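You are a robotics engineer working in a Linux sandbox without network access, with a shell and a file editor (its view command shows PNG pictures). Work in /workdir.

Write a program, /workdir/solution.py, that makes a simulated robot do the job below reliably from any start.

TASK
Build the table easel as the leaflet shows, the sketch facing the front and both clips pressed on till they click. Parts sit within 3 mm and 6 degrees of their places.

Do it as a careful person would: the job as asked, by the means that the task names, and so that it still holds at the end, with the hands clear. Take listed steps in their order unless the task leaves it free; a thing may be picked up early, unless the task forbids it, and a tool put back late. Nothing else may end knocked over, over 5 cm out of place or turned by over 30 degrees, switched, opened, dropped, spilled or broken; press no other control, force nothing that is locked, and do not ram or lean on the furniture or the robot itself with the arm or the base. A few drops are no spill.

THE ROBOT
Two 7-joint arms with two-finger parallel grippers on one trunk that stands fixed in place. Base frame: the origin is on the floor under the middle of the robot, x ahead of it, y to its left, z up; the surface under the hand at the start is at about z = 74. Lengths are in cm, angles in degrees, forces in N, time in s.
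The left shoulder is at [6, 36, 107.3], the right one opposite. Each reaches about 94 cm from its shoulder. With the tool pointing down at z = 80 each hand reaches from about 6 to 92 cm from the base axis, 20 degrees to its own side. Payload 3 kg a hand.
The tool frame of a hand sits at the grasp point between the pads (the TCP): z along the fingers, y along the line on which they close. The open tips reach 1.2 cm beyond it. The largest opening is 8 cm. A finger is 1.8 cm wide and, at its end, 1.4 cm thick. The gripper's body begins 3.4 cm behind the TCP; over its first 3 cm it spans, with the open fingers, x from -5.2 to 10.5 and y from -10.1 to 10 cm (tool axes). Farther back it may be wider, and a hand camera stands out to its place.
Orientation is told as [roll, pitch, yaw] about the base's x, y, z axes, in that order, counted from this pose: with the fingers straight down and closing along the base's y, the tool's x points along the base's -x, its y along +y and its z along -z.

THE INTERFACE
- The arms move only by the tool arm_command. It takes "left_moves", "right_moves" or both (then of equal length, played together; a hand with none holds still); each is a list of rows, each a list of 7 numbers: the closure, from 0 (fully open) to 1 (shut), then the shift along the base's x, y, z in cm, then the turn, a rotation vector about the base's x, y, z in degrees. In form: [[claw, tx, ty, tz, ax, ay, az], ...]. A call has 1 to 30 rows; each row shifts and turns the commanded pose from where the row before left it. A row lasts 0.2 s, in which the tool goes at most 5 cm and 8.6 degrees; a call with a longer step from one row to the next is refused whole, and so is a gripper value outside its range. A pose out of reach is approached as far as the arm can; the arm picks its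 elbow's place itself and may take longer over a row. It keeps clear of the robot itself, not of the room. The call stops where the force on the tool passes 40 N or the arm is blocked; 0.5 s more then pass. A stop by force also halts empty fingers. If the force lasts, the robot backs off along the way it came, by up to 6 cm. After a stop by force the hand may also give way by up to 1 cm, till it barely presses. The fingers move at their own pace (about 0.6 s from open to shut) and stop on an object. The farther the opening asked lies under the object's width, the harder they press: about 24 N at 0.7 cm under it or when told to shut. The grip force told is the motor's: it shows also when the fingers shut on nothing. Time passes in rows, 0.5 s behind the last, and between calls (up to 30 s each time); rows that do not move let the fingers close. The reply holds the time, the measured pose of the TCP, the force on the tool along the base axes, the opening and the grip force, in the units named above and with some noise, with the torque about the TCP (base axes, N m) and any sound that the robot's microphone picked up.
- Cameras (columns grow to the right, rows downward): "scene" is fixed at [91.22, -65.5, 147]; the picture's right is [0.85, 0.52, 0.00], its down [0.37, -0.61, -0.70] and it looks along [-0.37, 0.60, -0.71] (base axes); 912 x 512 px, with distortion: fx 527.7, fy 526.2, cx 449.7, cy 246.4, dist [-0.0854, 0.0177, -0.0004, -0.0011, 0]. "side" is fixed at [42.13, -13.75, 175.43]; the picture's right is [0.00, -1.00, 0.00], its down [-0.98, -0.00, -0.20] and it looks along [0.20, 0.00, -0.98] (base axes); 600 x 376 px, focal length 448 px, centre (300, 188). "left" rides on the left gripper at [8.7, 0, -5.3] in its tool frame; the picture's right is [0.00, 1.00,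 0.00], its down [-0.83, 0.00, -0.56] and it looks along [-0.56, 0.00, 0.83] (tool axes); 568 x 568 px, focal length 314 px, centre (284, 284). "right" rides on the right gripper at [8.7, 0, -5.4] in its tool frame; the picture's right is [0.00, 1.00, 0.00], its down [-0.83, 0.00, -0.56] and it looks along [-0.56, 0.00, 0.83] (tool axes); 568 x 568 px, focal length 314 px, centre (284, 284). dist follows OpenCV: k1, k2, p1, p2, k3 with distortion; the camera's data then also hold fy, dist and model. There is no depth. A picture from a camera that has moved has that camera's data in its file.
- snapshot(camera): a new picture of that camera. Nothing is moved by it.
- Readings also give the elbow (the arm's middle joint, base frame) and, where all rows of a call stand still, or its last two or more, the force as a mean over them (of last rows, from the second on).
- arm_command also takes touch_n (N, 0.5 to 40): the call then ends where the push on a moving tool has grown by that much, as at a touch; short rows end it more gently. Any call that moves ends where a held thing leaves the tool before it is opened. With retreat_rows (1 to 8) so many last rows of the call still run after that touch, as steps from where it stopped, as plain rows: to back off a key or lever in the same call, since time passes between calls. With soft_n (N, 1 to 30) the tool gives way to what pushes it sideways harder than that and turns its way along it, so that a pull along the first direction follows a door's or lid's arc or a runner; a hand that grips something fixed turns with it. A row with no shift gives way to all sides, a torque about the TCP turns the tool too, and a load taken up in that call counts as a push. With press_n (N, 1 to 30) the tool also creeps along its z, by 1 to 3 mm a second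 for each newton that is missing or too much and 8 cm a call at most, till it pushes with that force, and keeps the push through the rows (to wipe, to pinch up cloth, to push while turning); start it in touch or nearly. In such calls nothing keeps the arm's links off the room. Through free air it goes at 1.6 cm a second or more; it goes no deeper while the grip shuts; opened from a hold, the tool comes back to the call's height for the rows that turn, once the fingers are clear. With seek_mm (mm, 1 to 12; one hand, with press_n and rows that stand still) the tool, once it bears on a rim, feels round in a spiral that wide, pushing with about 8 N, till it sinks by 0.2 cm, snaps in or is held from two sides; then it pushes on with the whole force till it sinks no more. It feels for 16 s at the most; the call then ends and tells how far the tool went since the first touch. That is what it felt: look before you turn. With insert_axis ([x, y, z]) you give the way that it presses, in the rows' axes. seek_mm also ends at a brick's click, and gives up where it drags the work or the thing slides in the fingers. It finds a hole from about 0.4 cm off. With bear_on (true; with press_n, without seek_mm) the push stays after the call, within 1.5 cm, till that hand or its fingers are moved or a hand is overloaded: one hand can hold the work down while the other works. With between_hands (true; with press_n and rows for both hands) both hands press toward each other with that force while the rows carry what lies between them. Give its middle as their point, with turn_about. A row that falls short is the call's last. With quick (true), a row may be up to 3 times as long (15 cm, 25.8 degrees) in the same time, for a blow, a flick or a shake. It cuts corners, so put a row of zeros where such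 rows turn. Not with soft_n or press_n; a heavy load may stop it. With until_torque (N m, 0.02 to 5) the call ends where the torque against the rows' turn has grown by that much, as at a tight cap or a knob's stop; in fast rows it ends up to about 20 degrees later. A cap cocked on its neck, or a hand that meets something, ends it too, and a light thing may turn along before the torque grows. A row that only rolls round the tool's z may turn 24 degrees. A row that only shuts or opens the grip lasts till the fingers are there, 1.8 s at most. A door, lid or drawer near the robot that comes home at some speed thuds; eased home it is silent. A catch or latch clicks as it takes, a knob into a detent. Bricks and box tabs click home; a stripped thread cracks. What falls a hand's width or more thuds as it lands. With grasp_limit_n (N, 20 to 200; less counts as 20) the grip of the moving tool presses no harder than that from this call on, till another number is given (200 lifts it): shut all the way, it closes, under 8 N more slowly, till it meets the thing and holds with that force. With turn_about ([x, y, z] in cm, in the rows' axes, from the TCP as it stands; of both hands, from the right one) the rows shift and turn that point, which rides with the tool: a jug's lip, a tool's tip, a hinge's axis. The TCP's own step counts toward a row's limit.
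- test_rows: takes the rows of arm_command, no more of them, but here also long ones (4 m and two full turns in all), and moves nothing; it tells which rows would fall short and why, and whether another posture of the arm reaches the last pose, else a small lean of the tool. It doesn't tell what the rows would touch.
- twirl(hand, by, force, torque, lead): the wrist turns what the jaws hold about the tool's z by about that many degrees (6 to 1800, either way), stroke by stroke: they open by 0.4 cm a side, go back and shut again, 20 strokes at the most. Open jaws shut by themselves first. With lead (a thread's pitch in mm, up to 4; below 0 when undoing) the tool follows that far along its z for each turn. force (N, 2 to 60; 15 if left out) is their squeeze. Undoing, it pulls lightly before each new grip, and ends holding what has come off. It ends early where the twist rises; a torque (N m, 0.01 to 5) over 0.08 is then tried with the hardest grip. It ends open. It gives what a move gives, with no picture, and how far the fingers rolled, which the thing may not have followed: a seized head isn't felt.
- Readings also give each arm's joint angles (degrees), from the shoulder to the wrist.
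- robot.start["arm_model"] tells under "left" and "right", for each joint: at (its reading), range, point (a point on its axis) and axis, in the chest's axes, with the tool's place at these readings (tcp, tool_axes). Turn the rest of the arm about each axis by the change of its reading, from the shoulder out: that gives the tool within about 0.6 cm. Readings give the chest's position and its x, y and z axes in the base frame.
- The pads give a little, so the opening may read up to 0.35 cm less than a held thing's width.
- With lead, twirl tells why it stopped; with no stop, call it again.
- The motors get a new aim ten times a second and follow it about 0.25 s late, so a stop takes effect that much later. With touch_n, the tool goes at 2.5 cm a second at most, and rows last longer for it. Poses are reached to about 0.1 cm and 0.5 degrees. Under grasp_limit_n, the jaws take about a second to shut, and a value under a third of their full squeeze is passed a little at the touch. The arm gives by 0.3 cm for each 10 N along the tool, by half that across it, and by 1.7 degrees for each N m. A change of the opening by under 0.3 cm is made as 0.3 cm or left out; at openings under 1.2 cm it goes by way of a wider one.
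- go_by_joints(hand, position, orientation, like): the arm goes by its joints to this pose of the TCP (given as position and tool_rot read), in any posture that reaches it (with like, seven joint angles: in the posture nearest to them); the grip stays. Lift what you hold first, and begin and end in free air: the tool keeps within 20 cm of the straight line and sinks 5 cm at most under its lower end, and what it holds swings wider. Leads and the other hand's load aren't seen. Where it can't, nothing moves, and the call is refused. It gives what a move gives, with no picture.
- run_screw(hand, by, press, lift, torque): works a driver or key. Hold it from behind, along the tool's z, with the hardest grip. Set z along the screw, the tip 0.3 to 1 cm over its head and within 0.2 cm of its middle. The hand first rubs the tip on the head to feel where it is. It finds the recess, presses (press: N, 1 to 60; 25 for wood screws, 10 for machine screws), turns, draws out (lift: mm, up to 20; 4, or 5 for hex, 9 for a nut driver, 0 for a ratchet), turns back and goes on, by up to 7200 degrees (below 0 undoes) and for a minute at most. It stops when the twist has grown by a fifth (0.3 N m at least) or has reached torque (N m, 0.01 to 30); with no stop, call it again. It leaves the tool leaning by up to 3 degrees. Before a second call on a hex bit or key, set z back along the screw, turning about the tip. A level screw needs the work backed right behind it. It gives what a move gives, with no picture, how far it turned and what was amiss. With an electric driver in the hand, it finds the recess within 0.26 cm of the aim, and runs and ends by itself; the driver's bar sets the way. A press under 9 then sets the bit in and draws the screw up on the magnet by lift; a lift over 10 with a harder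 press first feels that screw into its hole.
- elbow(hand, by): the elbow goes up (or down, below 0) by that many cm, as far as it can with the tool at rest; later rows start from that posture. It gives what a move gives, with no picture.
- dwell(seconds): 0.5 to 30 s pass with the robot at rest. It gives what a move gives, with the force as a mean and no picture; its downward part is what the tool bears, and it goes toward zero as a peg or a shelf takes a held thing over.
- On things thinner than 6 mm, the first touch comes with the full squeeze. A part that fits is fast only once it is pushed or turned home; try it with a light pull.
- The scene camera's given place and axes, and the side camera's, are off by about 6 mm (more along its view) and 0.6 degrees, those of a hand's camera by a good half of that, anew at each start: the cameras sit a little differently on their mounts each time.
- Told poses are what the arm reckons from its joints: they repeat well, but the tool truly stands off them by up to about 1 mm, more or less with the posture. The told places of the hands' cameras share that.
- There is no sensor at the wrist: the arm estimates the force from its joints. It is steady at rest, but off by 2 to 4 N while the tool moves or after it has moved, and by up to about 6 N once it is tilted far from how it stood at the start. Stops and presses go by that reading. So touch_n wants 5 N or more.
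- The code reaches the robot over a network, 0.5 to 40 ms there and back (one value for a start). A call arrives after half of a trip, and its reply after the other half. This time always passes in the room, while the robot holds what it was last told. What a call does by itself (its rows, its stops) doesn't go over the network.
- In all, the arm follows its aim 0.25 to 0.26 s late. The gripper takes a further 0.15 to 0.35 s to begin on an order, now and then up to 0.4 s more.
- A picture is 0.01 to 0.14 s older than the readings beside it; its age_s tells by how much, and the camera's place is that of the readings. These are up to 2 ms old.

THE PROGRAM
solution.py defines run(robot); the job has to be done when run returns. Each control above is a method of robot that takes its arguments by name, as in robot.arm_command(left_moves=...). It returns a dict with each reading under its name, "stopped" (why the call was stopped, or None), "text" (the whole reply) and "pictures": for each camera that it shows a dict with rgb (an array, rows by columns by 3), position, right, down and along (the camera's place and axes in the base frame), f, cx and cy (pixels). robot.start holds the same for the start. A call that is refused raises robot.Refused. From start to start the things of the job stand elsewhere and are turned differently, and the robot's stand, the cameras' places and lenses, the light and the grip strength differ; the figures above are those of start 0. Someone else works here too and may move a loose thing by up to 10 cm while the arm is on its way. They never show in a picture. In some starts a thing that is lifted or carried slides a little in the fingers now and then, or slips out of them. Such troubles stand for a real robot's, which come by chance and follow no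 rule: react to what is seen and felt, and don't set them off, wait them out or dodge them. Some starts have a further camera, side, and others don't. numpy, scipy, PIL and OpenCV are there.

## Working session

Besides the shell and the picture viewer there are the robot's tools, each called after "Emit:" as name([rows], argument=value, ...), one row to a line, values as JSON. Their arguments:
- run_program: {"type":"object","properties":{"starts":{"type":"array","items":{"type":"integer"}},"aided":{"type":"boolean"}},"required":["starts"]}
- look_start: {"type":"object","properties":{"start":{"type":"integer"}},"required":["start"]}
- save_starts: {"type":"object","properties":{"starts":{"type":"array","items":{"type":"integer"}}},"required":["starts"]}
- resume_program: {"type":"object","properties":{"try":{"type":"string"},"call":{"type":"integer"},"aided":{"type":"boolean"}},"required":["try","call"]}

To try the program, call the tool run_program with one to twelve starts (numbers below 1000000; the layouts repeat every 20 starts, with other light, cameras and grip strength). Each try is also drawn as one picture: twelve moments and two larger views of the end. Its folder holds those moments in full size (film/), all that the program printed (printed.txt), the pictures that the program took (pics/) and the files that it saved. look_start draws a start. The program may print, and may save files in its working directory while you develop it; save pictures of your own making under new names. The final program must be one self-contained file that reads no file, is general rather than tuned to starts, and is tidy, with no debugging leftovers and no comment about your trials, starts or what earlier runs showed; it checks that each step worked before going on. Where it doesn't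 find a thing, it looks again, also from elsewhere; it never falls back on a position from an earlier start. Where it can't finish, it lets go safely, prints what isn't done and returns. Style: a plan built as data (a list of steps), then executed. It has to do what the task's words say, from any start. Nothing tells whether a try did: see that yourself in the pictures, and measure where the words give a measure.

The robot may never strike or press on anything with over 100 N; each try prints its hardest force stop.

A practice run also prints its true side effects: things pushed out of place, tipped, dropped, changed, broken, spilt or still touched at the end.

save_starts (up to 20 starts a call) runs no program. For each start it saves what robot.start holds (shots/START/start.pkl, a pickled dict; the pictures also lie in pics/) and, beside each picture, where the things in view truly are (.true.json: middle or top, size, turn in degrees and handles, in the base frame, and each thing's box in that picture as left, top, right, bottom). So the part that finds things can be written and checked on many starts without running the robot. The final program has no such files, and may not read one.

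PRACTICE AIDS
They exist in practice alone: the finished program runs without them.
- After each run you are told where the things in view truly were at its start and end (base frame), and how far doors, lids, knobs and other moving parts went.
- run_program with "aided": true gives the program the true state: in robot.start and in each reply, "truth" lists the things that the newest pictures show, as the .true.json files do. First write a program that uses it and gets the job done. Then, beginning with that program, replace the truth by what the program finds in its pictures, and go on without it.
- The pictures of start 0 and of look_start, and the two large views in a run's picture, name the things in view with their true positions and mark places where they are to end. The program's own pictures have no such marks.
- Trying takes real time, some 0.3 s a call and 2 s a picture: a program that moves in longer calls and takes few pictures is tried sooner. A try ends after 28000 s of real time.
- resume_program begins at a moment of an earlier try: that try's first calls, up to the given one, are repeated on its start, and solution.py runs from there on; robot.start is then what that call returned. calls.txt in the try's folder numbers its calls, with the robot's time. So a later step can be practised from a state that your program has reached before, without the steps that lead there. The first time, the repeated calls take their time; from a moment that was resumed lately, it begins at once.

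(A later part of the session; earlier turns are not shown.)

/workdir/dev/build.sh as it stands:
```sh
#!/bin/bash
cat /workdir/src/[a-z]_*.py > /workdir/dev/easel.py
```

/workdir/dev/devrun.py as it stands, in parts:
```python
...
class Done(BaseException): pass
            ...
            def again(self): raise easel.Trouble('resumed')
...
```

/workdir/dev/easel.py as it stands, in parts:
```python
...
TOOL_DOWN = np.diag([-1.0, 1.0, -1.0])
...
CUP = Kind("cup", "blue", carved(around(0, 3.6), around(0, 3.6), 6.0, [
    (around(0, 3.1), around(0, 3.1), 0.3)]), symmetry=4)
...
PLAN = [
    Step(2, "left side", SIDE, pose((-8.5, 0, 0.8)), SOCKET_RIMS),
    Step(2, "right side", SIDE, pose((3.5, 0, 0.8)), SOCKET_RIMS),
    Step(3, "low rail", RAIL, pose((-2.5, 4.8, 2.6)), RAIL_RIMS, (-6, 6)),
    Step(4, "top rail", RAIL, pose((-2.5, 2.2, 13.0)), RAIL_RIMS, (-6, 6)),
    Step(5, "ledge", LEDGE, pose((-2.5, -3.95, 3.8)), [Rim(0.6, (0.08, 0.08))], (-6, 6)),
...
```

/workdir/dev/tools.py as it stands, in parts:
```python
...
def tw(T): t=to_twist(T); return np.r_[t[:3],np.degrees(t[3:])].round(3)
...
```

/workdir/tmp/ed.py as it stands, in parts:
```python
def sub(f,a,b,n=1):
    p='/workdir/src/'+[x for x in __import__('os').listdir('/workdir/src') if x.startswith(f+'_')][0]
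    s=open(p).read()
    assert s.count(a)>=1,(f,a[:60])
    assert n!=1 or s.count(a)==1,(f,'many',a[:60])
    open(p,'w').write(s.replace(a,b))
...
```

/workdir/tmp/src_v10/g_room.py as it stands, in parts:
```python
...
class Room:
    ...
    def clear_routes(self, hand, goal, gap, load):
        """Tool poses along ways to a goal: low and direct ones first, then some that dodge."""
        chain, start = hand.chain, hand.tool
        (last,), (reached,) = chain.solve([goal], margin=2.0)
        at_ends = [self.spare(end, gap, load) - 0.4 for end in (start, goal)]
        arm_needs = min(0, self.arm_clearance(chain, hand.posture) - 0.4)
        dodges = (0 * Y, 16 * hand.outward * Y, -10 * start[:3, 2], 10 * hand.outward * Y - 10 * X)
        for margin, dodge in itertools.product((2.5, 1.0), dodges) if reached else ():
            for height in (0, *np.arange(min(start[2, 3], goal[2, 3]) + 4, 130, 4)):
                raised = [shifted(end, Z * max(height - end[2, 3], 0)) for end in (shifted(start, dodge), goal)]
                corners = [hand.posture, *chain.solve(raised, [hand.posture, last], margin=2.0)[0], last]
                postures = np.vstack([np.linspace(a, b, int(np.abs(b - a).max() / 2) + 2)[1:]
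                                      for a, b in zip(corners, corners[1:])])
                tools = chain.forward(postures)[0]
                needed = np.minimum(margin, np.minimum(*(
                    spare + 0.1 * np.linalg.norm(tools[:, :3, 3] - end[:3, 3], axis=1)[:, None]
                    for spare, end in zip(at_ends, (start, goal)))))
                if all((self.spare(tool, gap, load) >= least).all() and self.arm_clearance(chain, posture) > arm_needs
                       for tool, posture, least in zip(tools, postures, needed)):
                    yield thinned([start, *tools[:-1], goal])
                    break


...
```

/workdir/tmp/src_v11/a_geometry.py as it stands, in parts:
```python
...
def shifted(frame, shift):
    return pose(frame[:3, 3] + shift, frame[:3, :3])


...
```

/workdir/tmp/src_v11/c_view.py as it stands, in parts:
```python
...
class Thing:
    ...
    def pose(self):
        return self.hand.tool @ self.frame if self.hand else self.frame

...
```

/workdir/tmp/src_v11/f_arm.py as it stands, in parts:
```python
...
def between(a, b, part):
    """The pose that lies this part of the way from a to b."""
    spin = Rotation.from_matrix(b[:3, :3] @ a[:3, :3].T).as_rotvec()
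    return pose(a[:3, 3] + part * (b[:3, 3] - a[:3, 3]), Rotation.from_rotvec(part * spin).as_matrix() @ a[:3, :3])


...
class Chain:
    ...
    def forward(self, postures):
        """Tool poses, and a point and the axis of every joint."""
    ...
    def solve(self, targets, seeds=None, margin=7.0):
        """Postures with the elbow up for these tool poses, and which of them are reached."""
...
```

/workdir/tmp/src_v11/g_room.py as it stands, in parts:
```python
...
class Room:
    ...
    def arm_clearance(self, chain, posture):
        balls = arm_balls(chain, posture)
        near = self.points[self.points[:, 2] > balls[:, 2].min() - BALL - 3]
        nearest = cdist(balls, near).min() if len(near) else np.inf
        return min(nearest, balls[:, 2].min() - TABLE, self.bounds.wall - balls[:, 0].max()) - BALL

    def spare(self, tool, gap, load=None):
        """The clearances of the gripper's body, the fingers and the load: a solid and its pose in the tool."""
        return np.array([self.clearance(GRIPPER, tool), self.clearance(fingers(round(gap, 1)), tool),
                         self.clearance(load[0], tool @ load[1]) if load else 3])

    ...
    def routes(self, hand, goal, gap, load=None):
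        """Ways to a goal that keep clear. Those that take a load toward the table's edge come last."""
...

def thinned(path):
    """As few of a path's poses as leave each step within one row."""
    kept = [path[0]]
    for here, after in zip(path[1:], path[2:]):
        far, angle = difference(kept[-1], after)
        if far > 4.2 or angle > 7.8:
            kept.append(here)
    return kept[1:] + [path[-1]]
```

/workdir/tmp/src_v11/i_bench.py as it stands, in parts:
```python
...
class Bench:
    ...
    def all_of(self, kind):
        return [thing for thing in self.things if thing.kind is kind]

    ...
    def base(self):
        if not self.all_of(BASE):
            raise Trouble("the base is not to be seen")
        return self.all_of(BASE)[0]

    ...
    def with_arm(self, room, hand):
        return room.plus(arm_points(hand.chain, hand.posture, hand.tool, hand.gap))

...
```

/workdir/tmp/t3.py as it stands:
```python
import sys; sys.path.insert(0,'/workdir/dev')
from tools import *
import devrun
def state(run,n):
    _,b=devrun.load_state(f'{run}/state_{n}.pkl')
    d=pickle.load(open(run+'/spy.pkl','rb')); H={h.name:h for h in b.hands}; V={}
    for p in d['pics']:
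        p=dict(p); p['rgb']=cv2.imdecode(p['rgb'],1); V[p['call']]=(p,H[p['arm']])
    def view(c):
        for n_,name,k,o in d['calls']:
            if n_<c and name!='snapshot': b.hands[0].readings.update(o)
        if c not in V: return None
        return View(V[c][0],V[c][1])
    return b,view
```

```bash
cd /workdir && dev/build.sh && cat > tmp/q7.py <<'EOF'
import sys; sys.path.insert(0,'/workdir/tmp')
from t3 import *
d=pickle.load(open('runs/049_start116/spy.pkl','rb'))
for n,name,k,o in d['calls']:
    if 445<=n<=455: print(n,name,[(a,len(v) if hasattr(v,'__len__') else v) for a,v in k.items()],o['text'][:160] if name=='test_rows' else (o.get('left_position'),o.get('right_position')))
b,view=state('runs/049_start116',410)
view(449)
cup=b.all_of(CUP)[0]; cup.hand=None; cup.frame=b.base.pose@PLAN[-1].seat
h=b.hands[1]
print(h.posture, tw(h.tool), tw(h.partner.tool), h.gap, h.closure)
room=b.with_arm(b.room(),h.partner); load=None; gap=h.gap
goal=pose((36, 56 * h.outward, 113), TOOL_DOWN)
chain,start=h.chain,h.tool
(last,),(reached,)=chain.solve([goal],margin=2.); print(reached,last.round(),chain.low,chain.high)
at_ends=[room.spare(e,gap,load)-.4 for e in (start,goal)]; print(at_ends,room.arm_clearance(chain,h.posture),room.arm_clearance(chain,last))
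print(len(list(room.routes(h,goal,gap))))
for dodge in (0*Y,-10*start[:3,2]):
  for height in (0,*np.arange(min(start[2,3],goal[2,3])+4,130,8)):
    up, over = (shifted(end, Z * max(height - end[2, 3], 0)) for end in (shifted(start, dodge), goal))
    bends = [between(start, up, i / 3) for i in (1, 2, 3)] + [between(goal, over, i / 3) for i in (3, 2, 1)]
    Q,okk=chain.solve(bends, [h.posture] * 3 + [last] * 3, margin=2.0)
    corners=[h.posture,*Q,last]
    legs=[np.linspace(a,b_,int(np.abs(b_-a).max()/2)+2)[1:] for a,b_ in zip(corners,corners[1:])]
    out=[]
    for P in legs:
        T=chain.forward(P)[0]; out.append((np.min([room.spare(x,gap,load) for x in T],0).round(1).tolist()[:2],round(min(room.arm_clearance(chain,p) for p in P),1)))
    print(round(height),okk.astype(int),Q[2].round(),out[:4])
EOF
python3 tmp/q7.py
```

```text
445 arm_command [('right_moves', 4)] ([66.61, 17.59, 88.57], [65.99, 3.55, 81.5])
446 arm_command [('right_moves', 3)] ([66.61, 17.58, 88.57], [66.81, 2.58, 84.81])
447 snapshot [('camera', 5)] (None, None)
448 snapshot [('camera', 4)] (None, None)
449 test_rows [('left_moves', 26)] every row is in reach
450 arm_command [('left_moves', 27)] ([35.99, 55.97, 113.02], [66.81, 2.56, 84.78])
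451 arm_command [('left_moves', 2)] ([35.98, 55.97, 113.02], [66.81, 2.55, 84.78])
452 arm_command [('right_moves', 2)] ([35.98, 55.97, 113.02], [66.81, 2.55, 84.78])
453 test_rows [('left_moves', 10)] every row is in reach
454 arm_command [('left_moves', 11)] ([43.97, 26.93, 113.99], [66.81, 2.52, 84.79])
[-13.3  73.1  64.6  76.3 -42.8  66.6 -83.8] [  66.81     2.58    84.81  -152.439   70.76    29.907] [ 66.61   17.58   88.57  121.099  23.321 -35.59 ] 4.56 0.0
True [-34. -36.  -0. 144.  -0.  72. -34.] [-164.  -99. -164.    6. -164.  -33. -209.] [164.  99. 164. 174. 164. 179. 119.]
[array([1.20888942, 2.57182505, 2.6       ]), array([2.6, 2.6, 2.6])] 9.194894592255158 52.499879261674465
0
0 [1 1 1 1 1 1] [  14.   51.   19.   78.    9.   58. -108.] [([-0.2, -0.6], np.float64(4.9)), ([1.6, 3.0], np.float64(8.6)), ([1.6, 3.0], np.float64(8.6)), ([2.7, 3.0], np.float64(10.8))]
89 [1 1 1 1 1 1] [  15.   47.   17.   79.   10.   61. -108.] [([-0.3, -0.5], np.float64(5.1)), ([1.6, 3.0], np.float64(12.8)), ([1.6, 3.0], np.float64(13.3)), ([3.0, 3.0], np.float64(15.2))]
97 [1 1 1 1 1 1] [  17.   41.   15.   76.   13.   69. -107.] [([-0.4, -0.2], np.float64(5.5)), ([3.0, 3.0], np.float64(15.5)), ([3.0, 3.0], np.float64(21.0)), ([3.0, 3.0], np.float64(20.7))]
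105 [1 1 1 1 1 1] [  19.   37.   12.   69.   15.   79. -105.] [([-0.4, 0.2], np.float64(6.0)), ([3.0, 3.0], np.float64(17.1)), ([3.0, 3.0], np.float64(20.9)), ([3.0, 3.0], np.float64(20.8))]
113 [1 1 1 1 1 1] [  20.   38.   11.   57.   15.   90. -102.] [([-0.1, 0.8], np.float64(6.7)), ([3.0, 3.0], np.float64(20.8)), ([3.0, 3.0], np.float64(20.7)), ([3.0, 3.0], np.float64(20.7))]
121 [1 1 0 1 1 1] [ 22.  48.  10.  28.  16. 108. -96.] [([-0.2, 0.1], np.float64(6.0)), ([3.0, 3.0], np.float64(20.7)), ([3.0, 3.0], np.float64(20.6)), ([3.0, 3.0], np.float64(20.9))]
129 [1 1 0 1 1 1] [ 23.  55.  18.  18.  11. 131. -89.] [([0.1, 0.4], np.float64(6.5)), ([3.0, 3.0], np.float64(20.4)), ([3.0, 3.0], np.float64(21.1)), ([3.0, 3.0], np.float64(22.0))]
0 [1 1 1 1 1 1] [  14.   45.   15.   73.   12.   69. -110.] [([0.0, -0.4], np.float64(5.9)), ([3.0, 3.0], np.float64(14.1)), ([3.0, 3.0], np.float64(14.7)), ([3.0, 3.0], np.float64(18.4))]
89 [1 1 1 1 1 1] [  14.   45.   15.   73.   12.   69. -110.] [([0.0, -0.4], np.float64(5.9)), ([3.0, 3.0], np.float64(14.1)), ([3.0, 3.0], np.float64(14.7)), ([3.0, 3.0], np.float64(18.4))]
97 [1 1 1 1 1 1] [  15.   43.   14.   72.   13.   72. -109.] [([-0.0, -0.3], np.float64(6.0)), ([3.0, 3.0], np.float64(14.5)), ([3.0, 3.0], np.float64(18.6)), ([3.0, 3.0], np.float64(18.5))]
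105 [1 1 1 1 1 1] [  16.   40.   13.   65.   13.   82. -107.] [([0.2, 0.3], np.float64(6.7)), ([3.0, 3.0], np.float64(16.2)), ([3.0, 3.0], np.float64(18.6)), ([3.0, 3.0], np.float64(18.5))]
113 [1 1 1 1 1 1] [  18.   42.   10.   50.   15.   94. -104.] [([0.4, 0.8], np.float64(7.1)), ([3.0, 3.0], np.float64(19.4)), ([3.0, 3.0], np.float64(18.5)), ([3.0, 3.0], np.float64(18.5))]
121 [1 1 0 1 1 1] [ 19.  51.  13.  21.  13. 113. -98.] [([0.2, 0.0], np.float64(6.4)), ([3.0, 3.0], np.float64(19.3)), ([3.0, 3.0], np.float64(19.1)), ([3.0, 3.0], np.float64(19.9))]
129 [1 1 0 1 1 1] [ 22.  62.  23.  15.   6. 145. -90.] [([0.5, 0.4], np.float64(6.9)), ([3.0, 3.0], np.float64(19.0)), ([3.0, 3.0], np.float64(19.5)), ([3.0, 3.0], np.float64(21.0))]
```

```bash
cd /workdir && cat tmp/ed.py && cat > tmp/edit15.py <<'EOF'
import sys; sys.path.insert(0,'/workdir/tmp')
from ed import *
sub('g','''                up, over = (shifted(end, Z * max(height - end[2, 3], 0)) for end in (shifted(start, dodge), goal))
                bends = [between(start, up, i / 3) for i in (1, 2, 3)] + [between(goal, over, i / 3) for i in (3, 2, 1)]
                corners = [hand.posture, *chain.solve(bends, [hand.posture] * 3 + [last] * 3, margin=2.0)[0], last]
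                postures = np.vstack([np.linspace(a, b, int(np.abs(b - a).max() / 2) + 2)[1:]
                                      for a, b in zip(corners, corners[1:])])
                tools = chain.forward(postures)[0]
''','''                raised = [shifted(end, Z * max(height - end[2, 3], 0)) for end in (shifted(start, dodge), goal)]
                up, over = chain.solve(raised, [hand.posture, last], margin=2.0)[0]
                tools, postures = arch(chain, start, goal, [hand.posture, up, over, last])
''')
sub('g','''def thinned(path):''','''def arch(chain, start, goal, corners):
    """Tool poses and postures along three legs between four postures: straight, by the joints, and straight again."""
    rise, swing, sink = (np.linspace(a, b, int(np.abs(b - a).max() / 2) + 2)[1:] for a, b in zip(corners, corners[1:]))
    up, *across = chain.forward(np.vstack([rise[-1:], swing]))[0]
    tools = [between(start, up, (i + 1) / len(rise)) for i in range(len(rise))] + across
    tools += [between(across[-1], goal, (i + 1) / len(sink)) for i in range(len(sink))]
    return np.array(tools), np.vstack([rise, swing, sink])


def thinned(path):''')
EOF
python3 tmp/edit15.py && dev/build.sh && python3 tmp/q7.py | sed -n 11,15p; python3 tmp/q5.py | head -14
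```

```text
def sub(f,a,b,n=1):
    p='/workdir/src/'+[x for x in __import__('os').listdir('/workdir/src') if x.startswith(f+'_')][0]
    s=open(p).read()
    assert s.count(a)>=1,(f,a[:60])
    assert n!=1 or s.count(a)==1,(f,'many',a[:60])
    open(p,'w').write(s.replace(a,b))
def between(f,a,b,new):
    p='/workdir/src/'+[x for x in __import__('os').listdir('/workdir/src') if x.startswith(f+'_')][0]
    s=open(p).read()
    assert s.count(a)==1,(f,a[:60],s.count(a))
    i=s.index(a); j=len(s) if b is None else s.index(b,i+1)
    open(p,'w').write(s[:i]+new+s[j:])
[-13.3  73.1  64.6  76.3 -42.8  66.6 -83.8] [  66.81     2.58    84.81  -152.439   70.76    29.907] [ 66.61   17.58   88.57  121.099  23.321 -35.59 ] 4.56 0.0
True [-34. -36.  -0. 144.  -0.  72. -34.] [-164.  -99. -164.    6. -164.  -33. -209.] [164.  99. 164. 174. 164. 179. 119.]
[array([1.20888942, 2.57182505, 2.6       ]), array([2.6, 2.6, 2.6])] 9.194894592255158 52.499879261674465
8
0 [1 1 1 1 1 1] [  14.   51.   19.   78.    9.   58. -108.] [([-0.2, -0.6], np.float64(4.9)), ([1.6, 3.0], np.float64(8.6)), ([1.6, 3.0], np.float64(8.6)), ([2.7, 3.0], np.float64(10.8))]
[  69.8   33.1  -14.8  110.    23.4   59.5 -163.3] [  34.35   -11.47    82.01  -168.835   35.057   33.489] [[  33.  -10.   -6.  163.   54.   16.  -91.]
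 [  35.   -7.   -7.  162.   62.   15.  -97.]
 [  37.   -3.   -8.  161.   69.   14. -104.]] [ True  True  True] [ 41.302  20.13   90.006  88.03  134.488 -17.267]
8
[[34.0, -11.0, 86.0], [34.0, -11.0, 100.0], [38.0, -7.0, 103.0], [40.0, -1.0, 104.0], [42.0, 4.0, 104.0], [42.0, 10.0, 104.0], [42.0, 15.0, 103.0], [41.0, 20.0, 99.0]]
[[34.0, -9.0, 85.0], [34.0, -0.0, 99.0], [35.0, 6.0, 106.0], [38.0, 9.0, 106.0], [39.0, 12.0, 106.0], [40.0, 14.0, 106.0], [41.0, 17.0, 106.0], [41.0, 19.0, 106.0], [41.0, 20.0, 91.0]]
[[35.0, -12.0, 85.0], [37.0, -13.0, 97.0], [40.0, -9.0, 103.0], [43.0, -4.0, 104.0], [44.0, 2.0, 104.0], [44.0, 8.0, 104.0], [43.0, 14.0, 104.0], [42.0, 19.0, 102.0], [41.0, 20.0, 90.0]]
[[34.0, -11.0, 86.0], [34.0, -11.0, 100.0], [38.0, -7.0, 103.0], [40.0, -1.0, 104.0], [42.0, 4.0, 104.0], [42.0, 10.0, 104.0], [42.0, 15.0, 103.0], [41.0, 20.0, 99.0]]
[[34.0, -9.0, 85.0], [34.0, 1.0, 97.0], [35.0, 6.0, 102.0], [37.0, 8.0, 102.0], [38.0, 10.0, 102.0], [39.0, 12.0, 102.0], [40.0, 15.0, 102.0], [41.0, 18.0, 102.0], [41.0, 20.0, 94.0]]
[[35.0, -12.0, 85.0], [37.0, -13.0, 97.0], [40.0, -9.0, 103.0], [43.0, -4.0, 104.0], [44.0, 2.0, 104.0], [44.0, 8.0, 104.0], [43.0, 14.0, 104.0], [42.0, 19.0, 102.0], [41.0, 20.0, 90.0]]
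[[33.0, -10.0, 85.0], [27.0, -4.0, 96.0], [27.0, 0.0, 102.0], [31.0, 4.0, 102.0], [35.0, 7.0, 102.0], [37.0, 11.0, 102.0], [40.0, 16.0, 102.0], [41.0, 20.0, 98.0]]
[[33.0, -10.0, 85.0], [28.0, -5.0, 98.0], [26.0, -0.0, 106.0], [30.0, 3.0, 106.0], [34.0, 6.0, 106.0], [37.0, 10.0, 106.0], [39.0, 14.0, 106.0], [41.0, 18.0, 106.0], [41.0, 20.0, 95.0]]
True [ 33. -10.  -6. 163.  54.  16. -90.] [-164.  -99. -164.    6. -164.  -33. -209.] [164.  99. 164. 174. 164. 179. 119.]
[array([2.6      , 2.6      , 1.2037187]), array([2.16391214, 2.6       , 2.12742704])] 9.324654936876238 26.870536563993085
```

```bash
cd /workdir && cat src/h_grips.py
```

```text
# ---------------------------------------------------------------------------- choosing a grip

# tool, closing: the tool's pose in the part's frame once it is held, and while the fingers close on it;
# slack: how much wider than the part they open for it; rock: by how many degrees it can rock between the pads.
FIRM, HINGED, WEDGED = 0.4, 2.0, 5.0
Grip = namedtuple("Grip", "tool closing width cost slack rock", defaults=[1.6, FIRM])
# A part in a hinged grip swings down, unless it is kept this near to upright: the cosine of its tilt.
HANGING = 0.93

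# Where each part can be pinched: the point between the pads, the line on which they close, the width, a cost.
PINCHES = {
    SIDE: [((0, 0.7, 12.3), X, 0.9, 0)]
    + [((0, y, z), X, 0.9, 4) for y, z in ((-4.6, 2), (4.8, 2), (0, 1.2), (2.4, 9))],
    RAIL: [((x, 0, z), Y, 0.9, 0.3 * abs(x) + cost) for x in (0, -0.6, 0.6, -3, 3, -7.5, 7.5)
           for z, cost in ((1.8, 0), (2.6, 0.4), (1.0, 2))],
    LEDGE: [((x, 0, z), Y, 2.9, 0.1 * abs(x) + cost) for x in (0, -4, 4, -8.3, 8.3, -8.8, 8.8)
            for z, cost in ((1.5, 0), (1.8, 0.3), (0.6, 2))],
    BOARD: [((x, 0, z), Y, 0.6, 0.2 * abs(x) + z - 13.3) for x in (0, -2.5, 2.5, -8.3, 8.3) for z in (13.3, 14.1)]
    + [((x, 0, z), Y, 0.6, 4) for x, z in ((-8.3, 8), (8.3, 8), (-8.3, 1.4), (0, 1.4), (8.3, 1.4))],
    CLIP: [((x, 0, 2.0), Y, 1.3, 3 * abs(x)) for x in (0, -0.4, 0.4, -0.9, 0.9)] + [((0, 0, 0.9), Y, 1.3, 4)],
    CUP: [(x * np.cross(across, Z) + z * Z, across, 3.6, 0.3 * abs(x) + cost) for across in (X, Y)
          for x in (0, -1.1, 1.1) for z, cost in ((4.6, 0), (5.3, 0.3), (6.0, 0.8), (0.8, 3))]
    + [(y * across + 5.2 * Z, across, 0.25, 2) for across in (X, Y) for y in (-1.675, 1.675)],
}
# A light bar that stands close to something may be taken askew: it tips into line with the pads.
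SKEWS = {RAIL: (0, -15, 15), LEDGE: (0, -12, 12)}
# The same for parts that lie flat, which only the fingertips get round. A side's upright is a wedge, and of
# the board they get only the ears beside its notches, which turn between them as on a hinge.
WEDGE = turn(X, -7.7) @ Y
TIP_PINCHES = {
    SIDE: [((0, -3.9, 1.8), Z, 3.6, 1), ((0, 5.2, 2.3), Z, 4.6, 2)]
    + [((0, 0.13 + 0.1375 * z, z), WEDGE, 7.1 - 0.273 * z, 2) for z in (6.3, 8.5, 11)],
    RAIL: [((x, 0, 1.4), Z, 2.8, 1 + 0.1 * abs(x)) for x in (0, -2, 2, -4.3, 4.3, -7.4, 7.4, -7.9, 7.9)],
    LEDGE: [((x, 0, 1.15), Z, 2.3, 1 + 0.1 * abs(x)) for x in (0, -4, 4, -8.5, 8.5)],
    CLIP: [((0, 0, z), X, 3.0, 1) for z in (1.3, 1.9)] + [((0, 0, 1.3), Z, 2.6, 1)],
    CUP: [((0, 0, 3.0), Z, 6.0, 3)],
    BOARD: [((x, 0, 16.05), X, 2.4, 1) for x in (-8.3, 8.3)],
}
SLANTS = (-48, -42, -34, -25, -17, -8, 0, 8, 17, 25, 34, 42, 48)


def tool_axes(across, along):
    """The two ways to hold the tool along one line and close it along another: with the camera to either side."""
    return [np.c_[np.cross(way, along), way, along] for way in (across, -across)]


@functools.cache
def grips(kind):
    """All grips on a part: each pinch from every direction."""
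    found = []
    for (point, across, width, cost), skew in itertools.product(PINCHES[kind], SKEWS.get(kind, (0,))):
        for along in (turn(across, degrees) @ -Z for degrees in np.arange(0, 360, 7.5)):
            if not skew or along[2] < -0.8:
                found += [Grip(pose(point, axes), pose(point, turn(X, skew) @ axes), width, cost + abs(skew) / 5)
                          for axes in tool_axes(across, along)]
    thin = X if kind is SIDE else Y
    for (point, across, width, cost), down in itertools.product(TIP_PINCHES.get(kind, ()), (thin, -thin)):
        for degrees, slack in itertools.product((0,) if kind is BOARD else SLANTS, (1.6, 0.7)):
            along, slant = turn(across, degrees) @ down, np.tan(np.radians(degrees))
            tips = point + (kind.solid.high @ thin - 0.2) * down + 1.2 * slant * np.cross(across, down)
            tcp = tips - (1.2 + 0.9 * abs(slant)) * along
            rock = HINGED if kind is BOARD else WEDGED if across is WEDGE else FIRM
            found += [Grip(pose(tcp, axes), pose(tcp, axes), width, cost + (degrees / 35) ** 2 + 1.6 - slack, slack,
                           rock) for axes in tool_axes(across, along)]
    return found


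def lean(tool):
    return np.degrees(np.arccos(np.clip(-tool[..., 2, 2], -1, 1)))


def strain(hand, tools, most_lean=62):
    """Postures for these tool poses and what each costs; out of reach costs without end."""
    tools = np.asarray(tools)
    postures, costs = np.zeros((len(tools), 7)), np.full(len(tools), np.inf)
    upright = lean(tools) < most_lean
    if upright.any():
        found, reached = hand.chain.solve(tools[upright])
        room = np.minimum(found - hand.chain.low, hand.chain.high - found).min(1)
        cost = (lean(tools[upright]) / 35) ** 2 + (np.maximum(25 - room, 0) / 12) ** 2
        cost += (np.maximum(60 - found[:, 3], 0) / 15) ** 2 + (np.maximum(np.abs(found[:, 4]) - 40, 0) / 50) ** 2
        cost += np.maximum(-hand.outward * tools[upright, 1, 3], 0) / 25
        postures[upright], costs[upright] = found, np.where(reached, cost, np.inf)
    return postures, costs


def cheapest(options, extra_cost, count=1, limit=14.0):
    """The best of some (cost, option) pairs, with a further cost that is worked out only where it can matter."""
    best = []
    for cost, option in sorted(options, key=lambda entry: entry[0]):
        if cost >= limit:
            break
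        cost += extra_cost(option)
        if cost < limit:
            best = sorted(best + [(cost, option)], key=lambda entry: entry[0])[:count]
            limit = best[-1][0] if len(best) == count else limit
    return best


def failures(setbacks, hand, grip):
    """How many of these failed moves were made by this hand with a grip like this one."""
    return sum(move.hand is hand and np.less(difference(move.grip.tool, grip.tool), (3, 25)).all() for move in setbacks)


class Site:
    """A pose from which a part is taken or to which it is put, with the ways to it for a hand.

    The part comes out of it along `out`, and is free once it has gone as far as `depth`.
    """

    def __init__(self, kind, frame, room, out=Z, depth=1.5, taking=False, hold=FIRM, setbacks=()):
        self.kind, self.frame, self.room, self.out, self.depth, self.taking = kind, frame, room, out, depth, taking
        self.grips = [grip for grip in grips(kind) if grip.rock == hold]
        self.setbacks, self.known = setbacks, {}

    def tool(self, grip):
        return self.frame @ (grip.closing if self.taking else grip.tool)

    def gap(self, grip):
        return grip.width + (grip.slack if self.taking else 1.0)

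    def strains(self, hand, some):
        return strain(hand, np.reshape([self.tool(grip) for grip in some], (-1, 4, 4)))[1]

    def within_reach(self, hand):
        """The grips that this hand can have here, as far as its joints go, and their costs."""
        if hand not in self.known:
            costs = self.strains(hand, self.grips)
            costs += [grip.cost + 3 * max(failures(self.setbacks, hand, grip) - 1, 0) for grip in self.grips]
            self.known[hand] = [grip for grip, cost in zip(self.grips, costs) if cost < np.inf], costs[costs < np.inf]
        return self.known[hand]

    def remembered(self, topic, grip, work_out):
        key = topic, grip.slack, self.tool(grip).tobytes()
            self.known[key] = work_out(self.tool(grip))

    def empty_way(self, grip):
        """The cost and the poses of the open hand's way out, which is also its way in."""
        def work_out(tool):
            part = apply(self.frame, self.kind.outline)
            if not self.taking:
                part = part[(GRIPPER.distance(apply(inverse(tool), part)) > ROOMY) & (grip.rock != HINGED)]
            return self.room.plus(part).way_out(tool, [(-tool[:3, 2], 6)], self.gap(grip))
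        return self.remembered("empty", grip, work_out)

    def loaded_way(self, grip):
        """The same for the hand with the part in it."""
        load, free = (self.kind.solid, inverse(grip.tool)), (self.out, self.depth + 0.4)
        return self.remembered("loaded", grip, lambda tool: min(
            (self.room.way_out(tool, [free, (way, 1.5)], grip.width, load) for way in (self.out, -tool[:3, 2])),
            key=lambda found: found[0]))

    def cost(self, hand, grip, loaded=True):
        """What the narrowness here costs with this grip; without end if the hand or its arm has no room."""
        if grip.rock == HINGED and not self.taking and self.frame[2, 2] < HANGING:
            return np.inf
        cost, path = self.empty_way(grip)
        if path and loaded:
            more, lifting = self.loaded_way(grip)
            cost, path = cost + more, lifting and path + lifting

        def arm_follows(tool):
            postures, reached = hand.chain.solve([tool, *path], margin=6 - 25 * self.room.grace)
            clearance = min(self.room.arm_clearance(hand.chain, posture) for posture in postures)
            return reached.all() and np.ptp(postures, axis=0).max() < 90 and clearance > 1.5 - 8 * self.room.grace
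        return cost if path and self.remembered(hand.name, grip, arm_follows) else np.inf


class InHand:
    """Takes the place of the site that a part comes from, when a hand holds it already."""

    def __init__(self, thing, room):
        self.kind, self.room, self.hand = thing.kind, room, thing.hand
        self.grips = [thing.grip._replace(tool=inverse(thing.frame))]
        far, angle = difference(thing.grip.tool, self.grips[0].tool)
        self.grips += [thing.grip] * int(far < 0.4 and angle < 5)

    def within_reach(self, hand):
        some = self.grips if hand is self.hand else []
        return some, 3.0 * np.arange(len(some))

    def cost(self, hand, grip):
        return 0.0


# ---------------------------------------------------------------------------- planning a move

# A hand with this grip brings the part to a site. There the other hand may take it over, with the onward grip.
Move = namedtuple("Move", "action hand grip site onward", defaults=[None])

# Balls that cover a gripper, as middle and radius, and places at which the two hands can meet.
GRIPPER_BALLS = np.array([(0, y, -7, 4.0) for y in (-7.5, -4, 0, 4, 7.5)] + [(0, y, -1.5, 1.8) for y in (-2, 2)]
                         + [(0, 0, z, 6.5) for z in (-15, -22)] + [(9.2, 0, -6.4, 3.0), (-3.5, 0, -6.4, 2.8)])
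HANDS_APART = 2.0
MEETING_PLACES = list(itertools.product((46, 56, 66), (-10, 0, 10), (94, 101, 108)))


def shortlist(hands, site, count, way=None):
    """The cheapest hands and grips for one site alone; if a way up is given, such as can set the part down so."""
    options = [(cost, (hand, grip)) for hand in hands for grip, cost in zip(*site.within_reach(hand))
               if way is None or fits_on_table(way @ grip.tool, grip.width)]
    return cheapest(options, lambda option: site.cost(*option), count)


def fits_on_table(tool, gap):
    """Whether a hand at this pose over a level top leans little enough and keeps off that top."""
    return lean(tool) < 56 and min(apply(tool, solid.corners)[:, 2].min() for solid in (GRIPPER, fingers(gap))) > 0.05


def direct(hands, source, targets):
    """The cheapest move that brings a part straight to one of the targets."""
    options = []
    for hand in hands:
        some, costs = source.within_reach(hand)
        options += [(cost, Move("put in", hand, grip, target)) for target in targets
                    for grip, cost in zip(some, costs + target.strains(hand, some)) if grip.rock != WEDGED]

    def narrowness(move):
        if move.site.empty_way(move.grip)[0] == np.inf:
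            return np.inf
        return source.cost(move.hand, move.grip) + move.site.cost(move.hand, move.grip)
    return cheapest(options, narrowness)


def setting_down(hands, source, way, spots_for):
    """The cheapest move that sets a part down this way up at a spot on the table."""
    holds = shortlist(hands, source, 25, way)
    spots = spots_for(way) if holds else []
    options = [(cost + more, Move("set down", hand, grip, spot)) for cost, (hand, grip) in holds if spots
               for spot, more in zip(spots, strain(hand, [spot.tool(grip) for spot in spots])[1])]
    return cheapest(options, lambda move: move.site.cost(move.hand, move.grip), limit=24)


def by_way_of(hands, source, targets, way, spots_for):
    """The same for a spot from which another grip leads to one of the targets."""
    firsts = shortlist(hands, source, 25, way)
    seconds = [entry for target in targets if firsts for entry in shortlist(hands, target, 5, way)]
    spots = spots_for(way) if seconds else []
    if not spots:
        return []
    ups = [Site(spot.kind, spot.frame, spot.room, depth=spot.depth, taking=True) for spot in spots]
    putting, taking = (
        np.array([cost + strain(hand, [site.tool(grip) for site in sites])[1] for cost, (hand, grip) in holds])
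        for holds, sites in ((firsts, spots), (seconds, ups)))
    least = putting.min(0) + taking.min(0)
    moves = {}

    def narrowness(i):
        down = cheapest(zip(putting[:, i], (hold for _, hold in firsts)), lambda hold: spots[i].cost(*hold))
        up = down and cheapest(zip(taking[:, i], (hold for _, hold in seconds)), lambda hold: ups[i].cost(*hold))
        moves[i] = down and Move("set down", *down[0][1], spots[i])
        return down[0][0] + up[0][0] - least[i] if up else np.inf
    return [(cost, moves[i]) for cost, i in cheapest(zip(least, range(len(spots))), narrowness, limit=24)]


def crowding(ours, theirs):
    """What it costs to have two grippers on a part at once, for every pair of these grips."""
    radii, costs = GRIPPER_BALLS[:, 3], []
    balls = np.vstack([apply(grip.tool, GRIPPER_BALLS[:, :3]) for grip in theirs])
    ways = np.array([grip.tool[:3, 2] for grip in theirs])
    for grip in ours:
        gaps = (cdist(balls, apply(grip.tool, GRIPPER_BALLS[:, :3])) - radii).min(1).reshape(len(theirs), -1)
        gaps, angles = (gaps - radii).min(1), np.degrees(np.arccos(np.clip(ways @ grip.tool[:3, 2], -1, 1)))
        costs.append(np.where(gaps > HANDS_APART, np.maximum(6 - gaps, 0) ** 2 / 4, np.inf)
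                     + np.maximum(angles - 100, 0) / 20)
    return np.array(costs)


def from_hand_to_hand(hands, source, targets, and_back=False):
    """The cheapest move to the other hand, which takes the part with a grip that leads to one of the targets.

    With `and_back` it takes it with one from which the first hand can get such a grip.
    """
    options = []
    for giver, taker in (hands, hands[::-1]):
        firsts, putter = shortlist([giver], source, 60), giver if and_back else taker
        lasts = [entry for target in targets if firsts for entry in shortlist([putter], target, 60)]
        if lasts:
            (here, givings), (there, takings) = (
                (np.array([cost for cost, _ in some]), [grip for _, (_, grip) in some]) for some in (firsts, lasts))
            if and_back:
                middles = [grip for grip in grips(source.kind) if grip.slack > 1 and grip.rock == FIRM]
                there = (crowding(takings, middles) + there[:, None]).min(0) + [grip.cost / 4 for grip in middles]
                takings = middles
            costs = here[:, None] + there + crowding(givings, takings)
            options += [(costs[i, j], (giver, givings[i], taker, takings[j])) for i, j in np.argwhere(costs < 25)]
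    found, tried = [], []
    for cost, (giver, giving, taker, taking) in sorted(options, key=lambda entry: entry[0])[:2000]:
        relation = inverse(giving.tool) @ taking.tool
        if len(found) < 4 and len(tried) < 25 and not any(
                hand is giver and difference(relation, other)[1] < 12 for hand, other in tried):
            tried.append((giver, relation))
            found += [(cost + more, Move("hand over", giver, giving, site, taking))
                      for more, site in meeting(source, giver, giving, taker, taking)]
    return sorted(found, key=lambda entry: entry[0])[:1]


def meeting(source, giver, giving, taker, taking):
    """The best site in the air for a handover: both tools lean alike, each to the side of its own arm."""
    across = unit(apply(giving.tool, -20 * Z) - apply(taking.tool, -20 * Z)) * giver.outward
    ahead = unit(np.cross(across, 0.01 * taking.tool[:3, 0] - giving.tool[:3, 2] - taking.tool[:3, 2]))
    centred = pose(axes=[ahead, across, np.cross(ahead, across)]) @ pose(-(giving.tool + taking.tool)[:3, 3] / 2)
    frames = [pose(place, turn(Z, yaw) @ turn(Y, pitch)) @ centred
              for place in MEETING_PLACES for yaw in range(-50, 51, 25) for pitch in range(0, 360, 30)]
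    (givers, here), (takers, there) = (strain(hand, np.array(frames) @ grip.tool, most_lean=95)
                                       for hand, grip in ((giver, giving), (taker, taking)))

    def narrowness(i):
        if cdist(arm_balls(giver.chain, givers[i]), arm_balls(taker.chain, takers[i])).min() < 2 * BALL + 4:
            return np.inf
        cost = Site(source.kind, frames[i], source.room, depth=0).cost(giver, giving)
        for hand, grip, other, theirs, posture in ((taker, taking, giver, giving, givers[i]),
                                                   (giver, giving, taker, taking, takers[i])):
            if cost < np.inf:
                room = source.room.plus(arm_points(other.chain, posture, frames[i] @ theirs.tool, theirs.width + 1.0))
                cost += Site(source.kind, frames[i], room, taking=hand is taker).cost(hand, grip, loaded=False)
        return cost
    middles = np.array(frames)[:, :3] @ (*source.kind.solid.middle, 1)
    costs = here + there + (middles[:, 2] - TABLE) / 20 + np.maximum(16 - source.room.inland(middles), 0) / 2
    likely = sorted((cost, i) for i, cost in enumerate(costs) if giving.rock != HINGED or frames[i][2, 2] > HANGING)
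    return [(cost, Site(source.kind, frames[i], source.room, depth=0))
            for cost, i in cheapest(likely[:40], narrowness, limit=30)]


def hoisted(hands, source):
    """The cheapest move that lifts a lying board by one of its ears, till it hangs free."""
    site = Site(source.kind, source.frame, source.room, depth=19, taking=True, hold=HINGED, setbacks=source.setbacks)
    return [(cost, Move("hoist", *hold, site)) for cost, hold in shortlist(hands, site, 1)]


def presses(kind, frame):
    """Poses of the nearly shut fingers just over a lying part, from which their tips can come down on it."""
    skin, middle, found = apply(frame, kind.skin), apply(frame, kind.skin.mean(0)), []
    top = skin[kind.skin_normals @ frame[2, :3] > 0.7]
    reach = np.linalg.norm(top - middle, axis=1).max()
    for offset in [0 * X] + [way * reach * 0.55 for way in (X, -X, Y, -Y, Z, -Z)] * int(reach > 6):
        aim = middle + frame[:3, :3] @ offset
        near = top[np.linalg.norm((top - aim)[:, :2], axis=1) < 1.7]
        if len(near) and (not offset.any() or abs(frame[2, :3] @ unit(offset)) < 0.7):
            spot = np.r_[aim[:2], near[:, 2].max() + 0.5]
            for yaw, tilt in itertools.product(range(0, 360, 15), (0, -17, 17, -34, 34)):
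                axes = turn(Z, yaw) @ turn(Y, tilt) @ TOOL_DOWN
                tool = inverse(frame) @ pose(spot - axes @ (-0.9 * np.sign(tilt), 0, 1.2), axes)
                found.append(Grip(tool, tool, 0.0, offset.any() + abs(tilt) / 20, 1.2))
    return found


def dragged(hands, source, bare):
    """The best move that slides a lying part into the open: if it can, to where the fingers get round it."""
    kind, start, room = source.kind, source.frame, source.room
    corners, middle = apply(start, kind.solid.corners), apply(start, kind.skin.mean(0))
    near = room.points[np.linalg.norm(room.points - middle, axis=1) < 30]
    low, others = near[near[:, 2] < corners[:, 2].max() + 0.5], cKDTree(near)
    free = cKDTree(np.vstack([bare, apply(start, kind.skin)[:, :2]]))
    some = presses(kind, start) if corners[:, 2].min() < TABLE + 2.5 and np.ptp(corners[:, 2]) < 5.5 else []
    holds = cheapest([(cost + press.cost, (hand, press)) for hand in hands if some
                      for press, cost in zip(some, source.strains(hand, some))],
                     lambda hold: source.cost(*hold, loaded=False), count=30)
    if not holds:
        return []

    def leeway(frame):
        return kind.solid.distance(apply(inverse(frame), low)).min(initial=3)

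    def openness(frame):
        return np.minimum(others.query(apply(frame, kind.skin[::5]) + Z)[0], 8).mean()
    ends, least = [], min(leeway(start), 0.4) - 0.15
    for heading, far, spin in itertools.product(range(0, 360, 10), (2.5, 4.5, 7, 10, 14), (0, -25, 25)):
        end = pose(middle + far * turn(Z, heading) @ X, turn(Z, spin)) @ pose(-middle) @ start
        gain = openness(end) - openness(start)
        if (gain > 0.2 and free.query(apply(end, kind.solid.corners)[:, :2])[0].max() < 0.9
                and all(leeway(frame) > least for frame in divided([start, end], 1, 6))):
            ends.append((far / 5 + abs(spin) / 20 - gain, end))
    found = []
    for cost, end in sorted(ends, key=lambda entry: entry[0])[:24]:
        way = [Site(kind, frame, room, taking=True) for frame in divided([start, end], 3, 15)]
        for pressing, hold in cheapest(holds, lambda hold: max(site.cost(*hold, loaded=False) for site in way[::-1])):
            there = Site(kind, settled(kind, end), room, taking=True, hold=HINGED if kind is BOARD else FIRM)
            pinches = shortlist(hands, there, 1)
            found.append((cost + pressing + (pinches[0][0] if pinches else 15), Move("drag", *hold, way[-1])))
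    return sorted(found, key=lambda entry: entry[0])[:1]


def lookouts(hand, room, hiders, points, blind):
    """Tool poses, well apart, from which a free hand sees these points, looking across the direction `blind`."""
    angles = list(itertools.product(range(0, 360, 15), (110, 125, 140), range(0, 360, 45)))
    cameras = [(far, pose(points.mean(0) - far * axes[:, 2], axes @ turn(X, aside)))
               for axes in Rotation.from_euler("ZXZ", angles, degrees=True).as_matrix()
               for far in (22, 27, 33, 40) for aside in (8, -20)]
    tools = np.array([camera for _, camera in cameras]) @ inverse(hand.mount)
    sights = unit(points.mean(0) - np.array([camera[:3, 3] for _, camera in cameras]))
    postures, costs = strain(hand, tools)
    costs = 0.3 * costs + [(far / 20) ** 2 for far, _ in cameras] + 6 * (sights @ blind) ** 2 + 2 * sights[:, 2] ** 2

    @functools.cache
    def hindrance(i):
        if room.spare(tools[i], WIDEST).min() < 3 or room.arm_clearance(hand.chain, postures[i]) < 3.5:
            return np.inf
        seen_from = inverse(cameras[i][1])
        solids = [(solid, seen_from @ frame) for solid, frame in hiders + [(fingers(WIDEST), tools[i])]]
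        return 7 * (first_hit(solids, apply(seen_from, points)) < 0.99).mean()
    for _ in range(4):
        for _, i in cheapest(zip(costs, range(len(tools))), hindrance):
            costs[np.linalg.norm(tools[:, :3, 3] - tools[i, :3, 3], axis=1) < 14] = np.inf
            yield tools[i]
```

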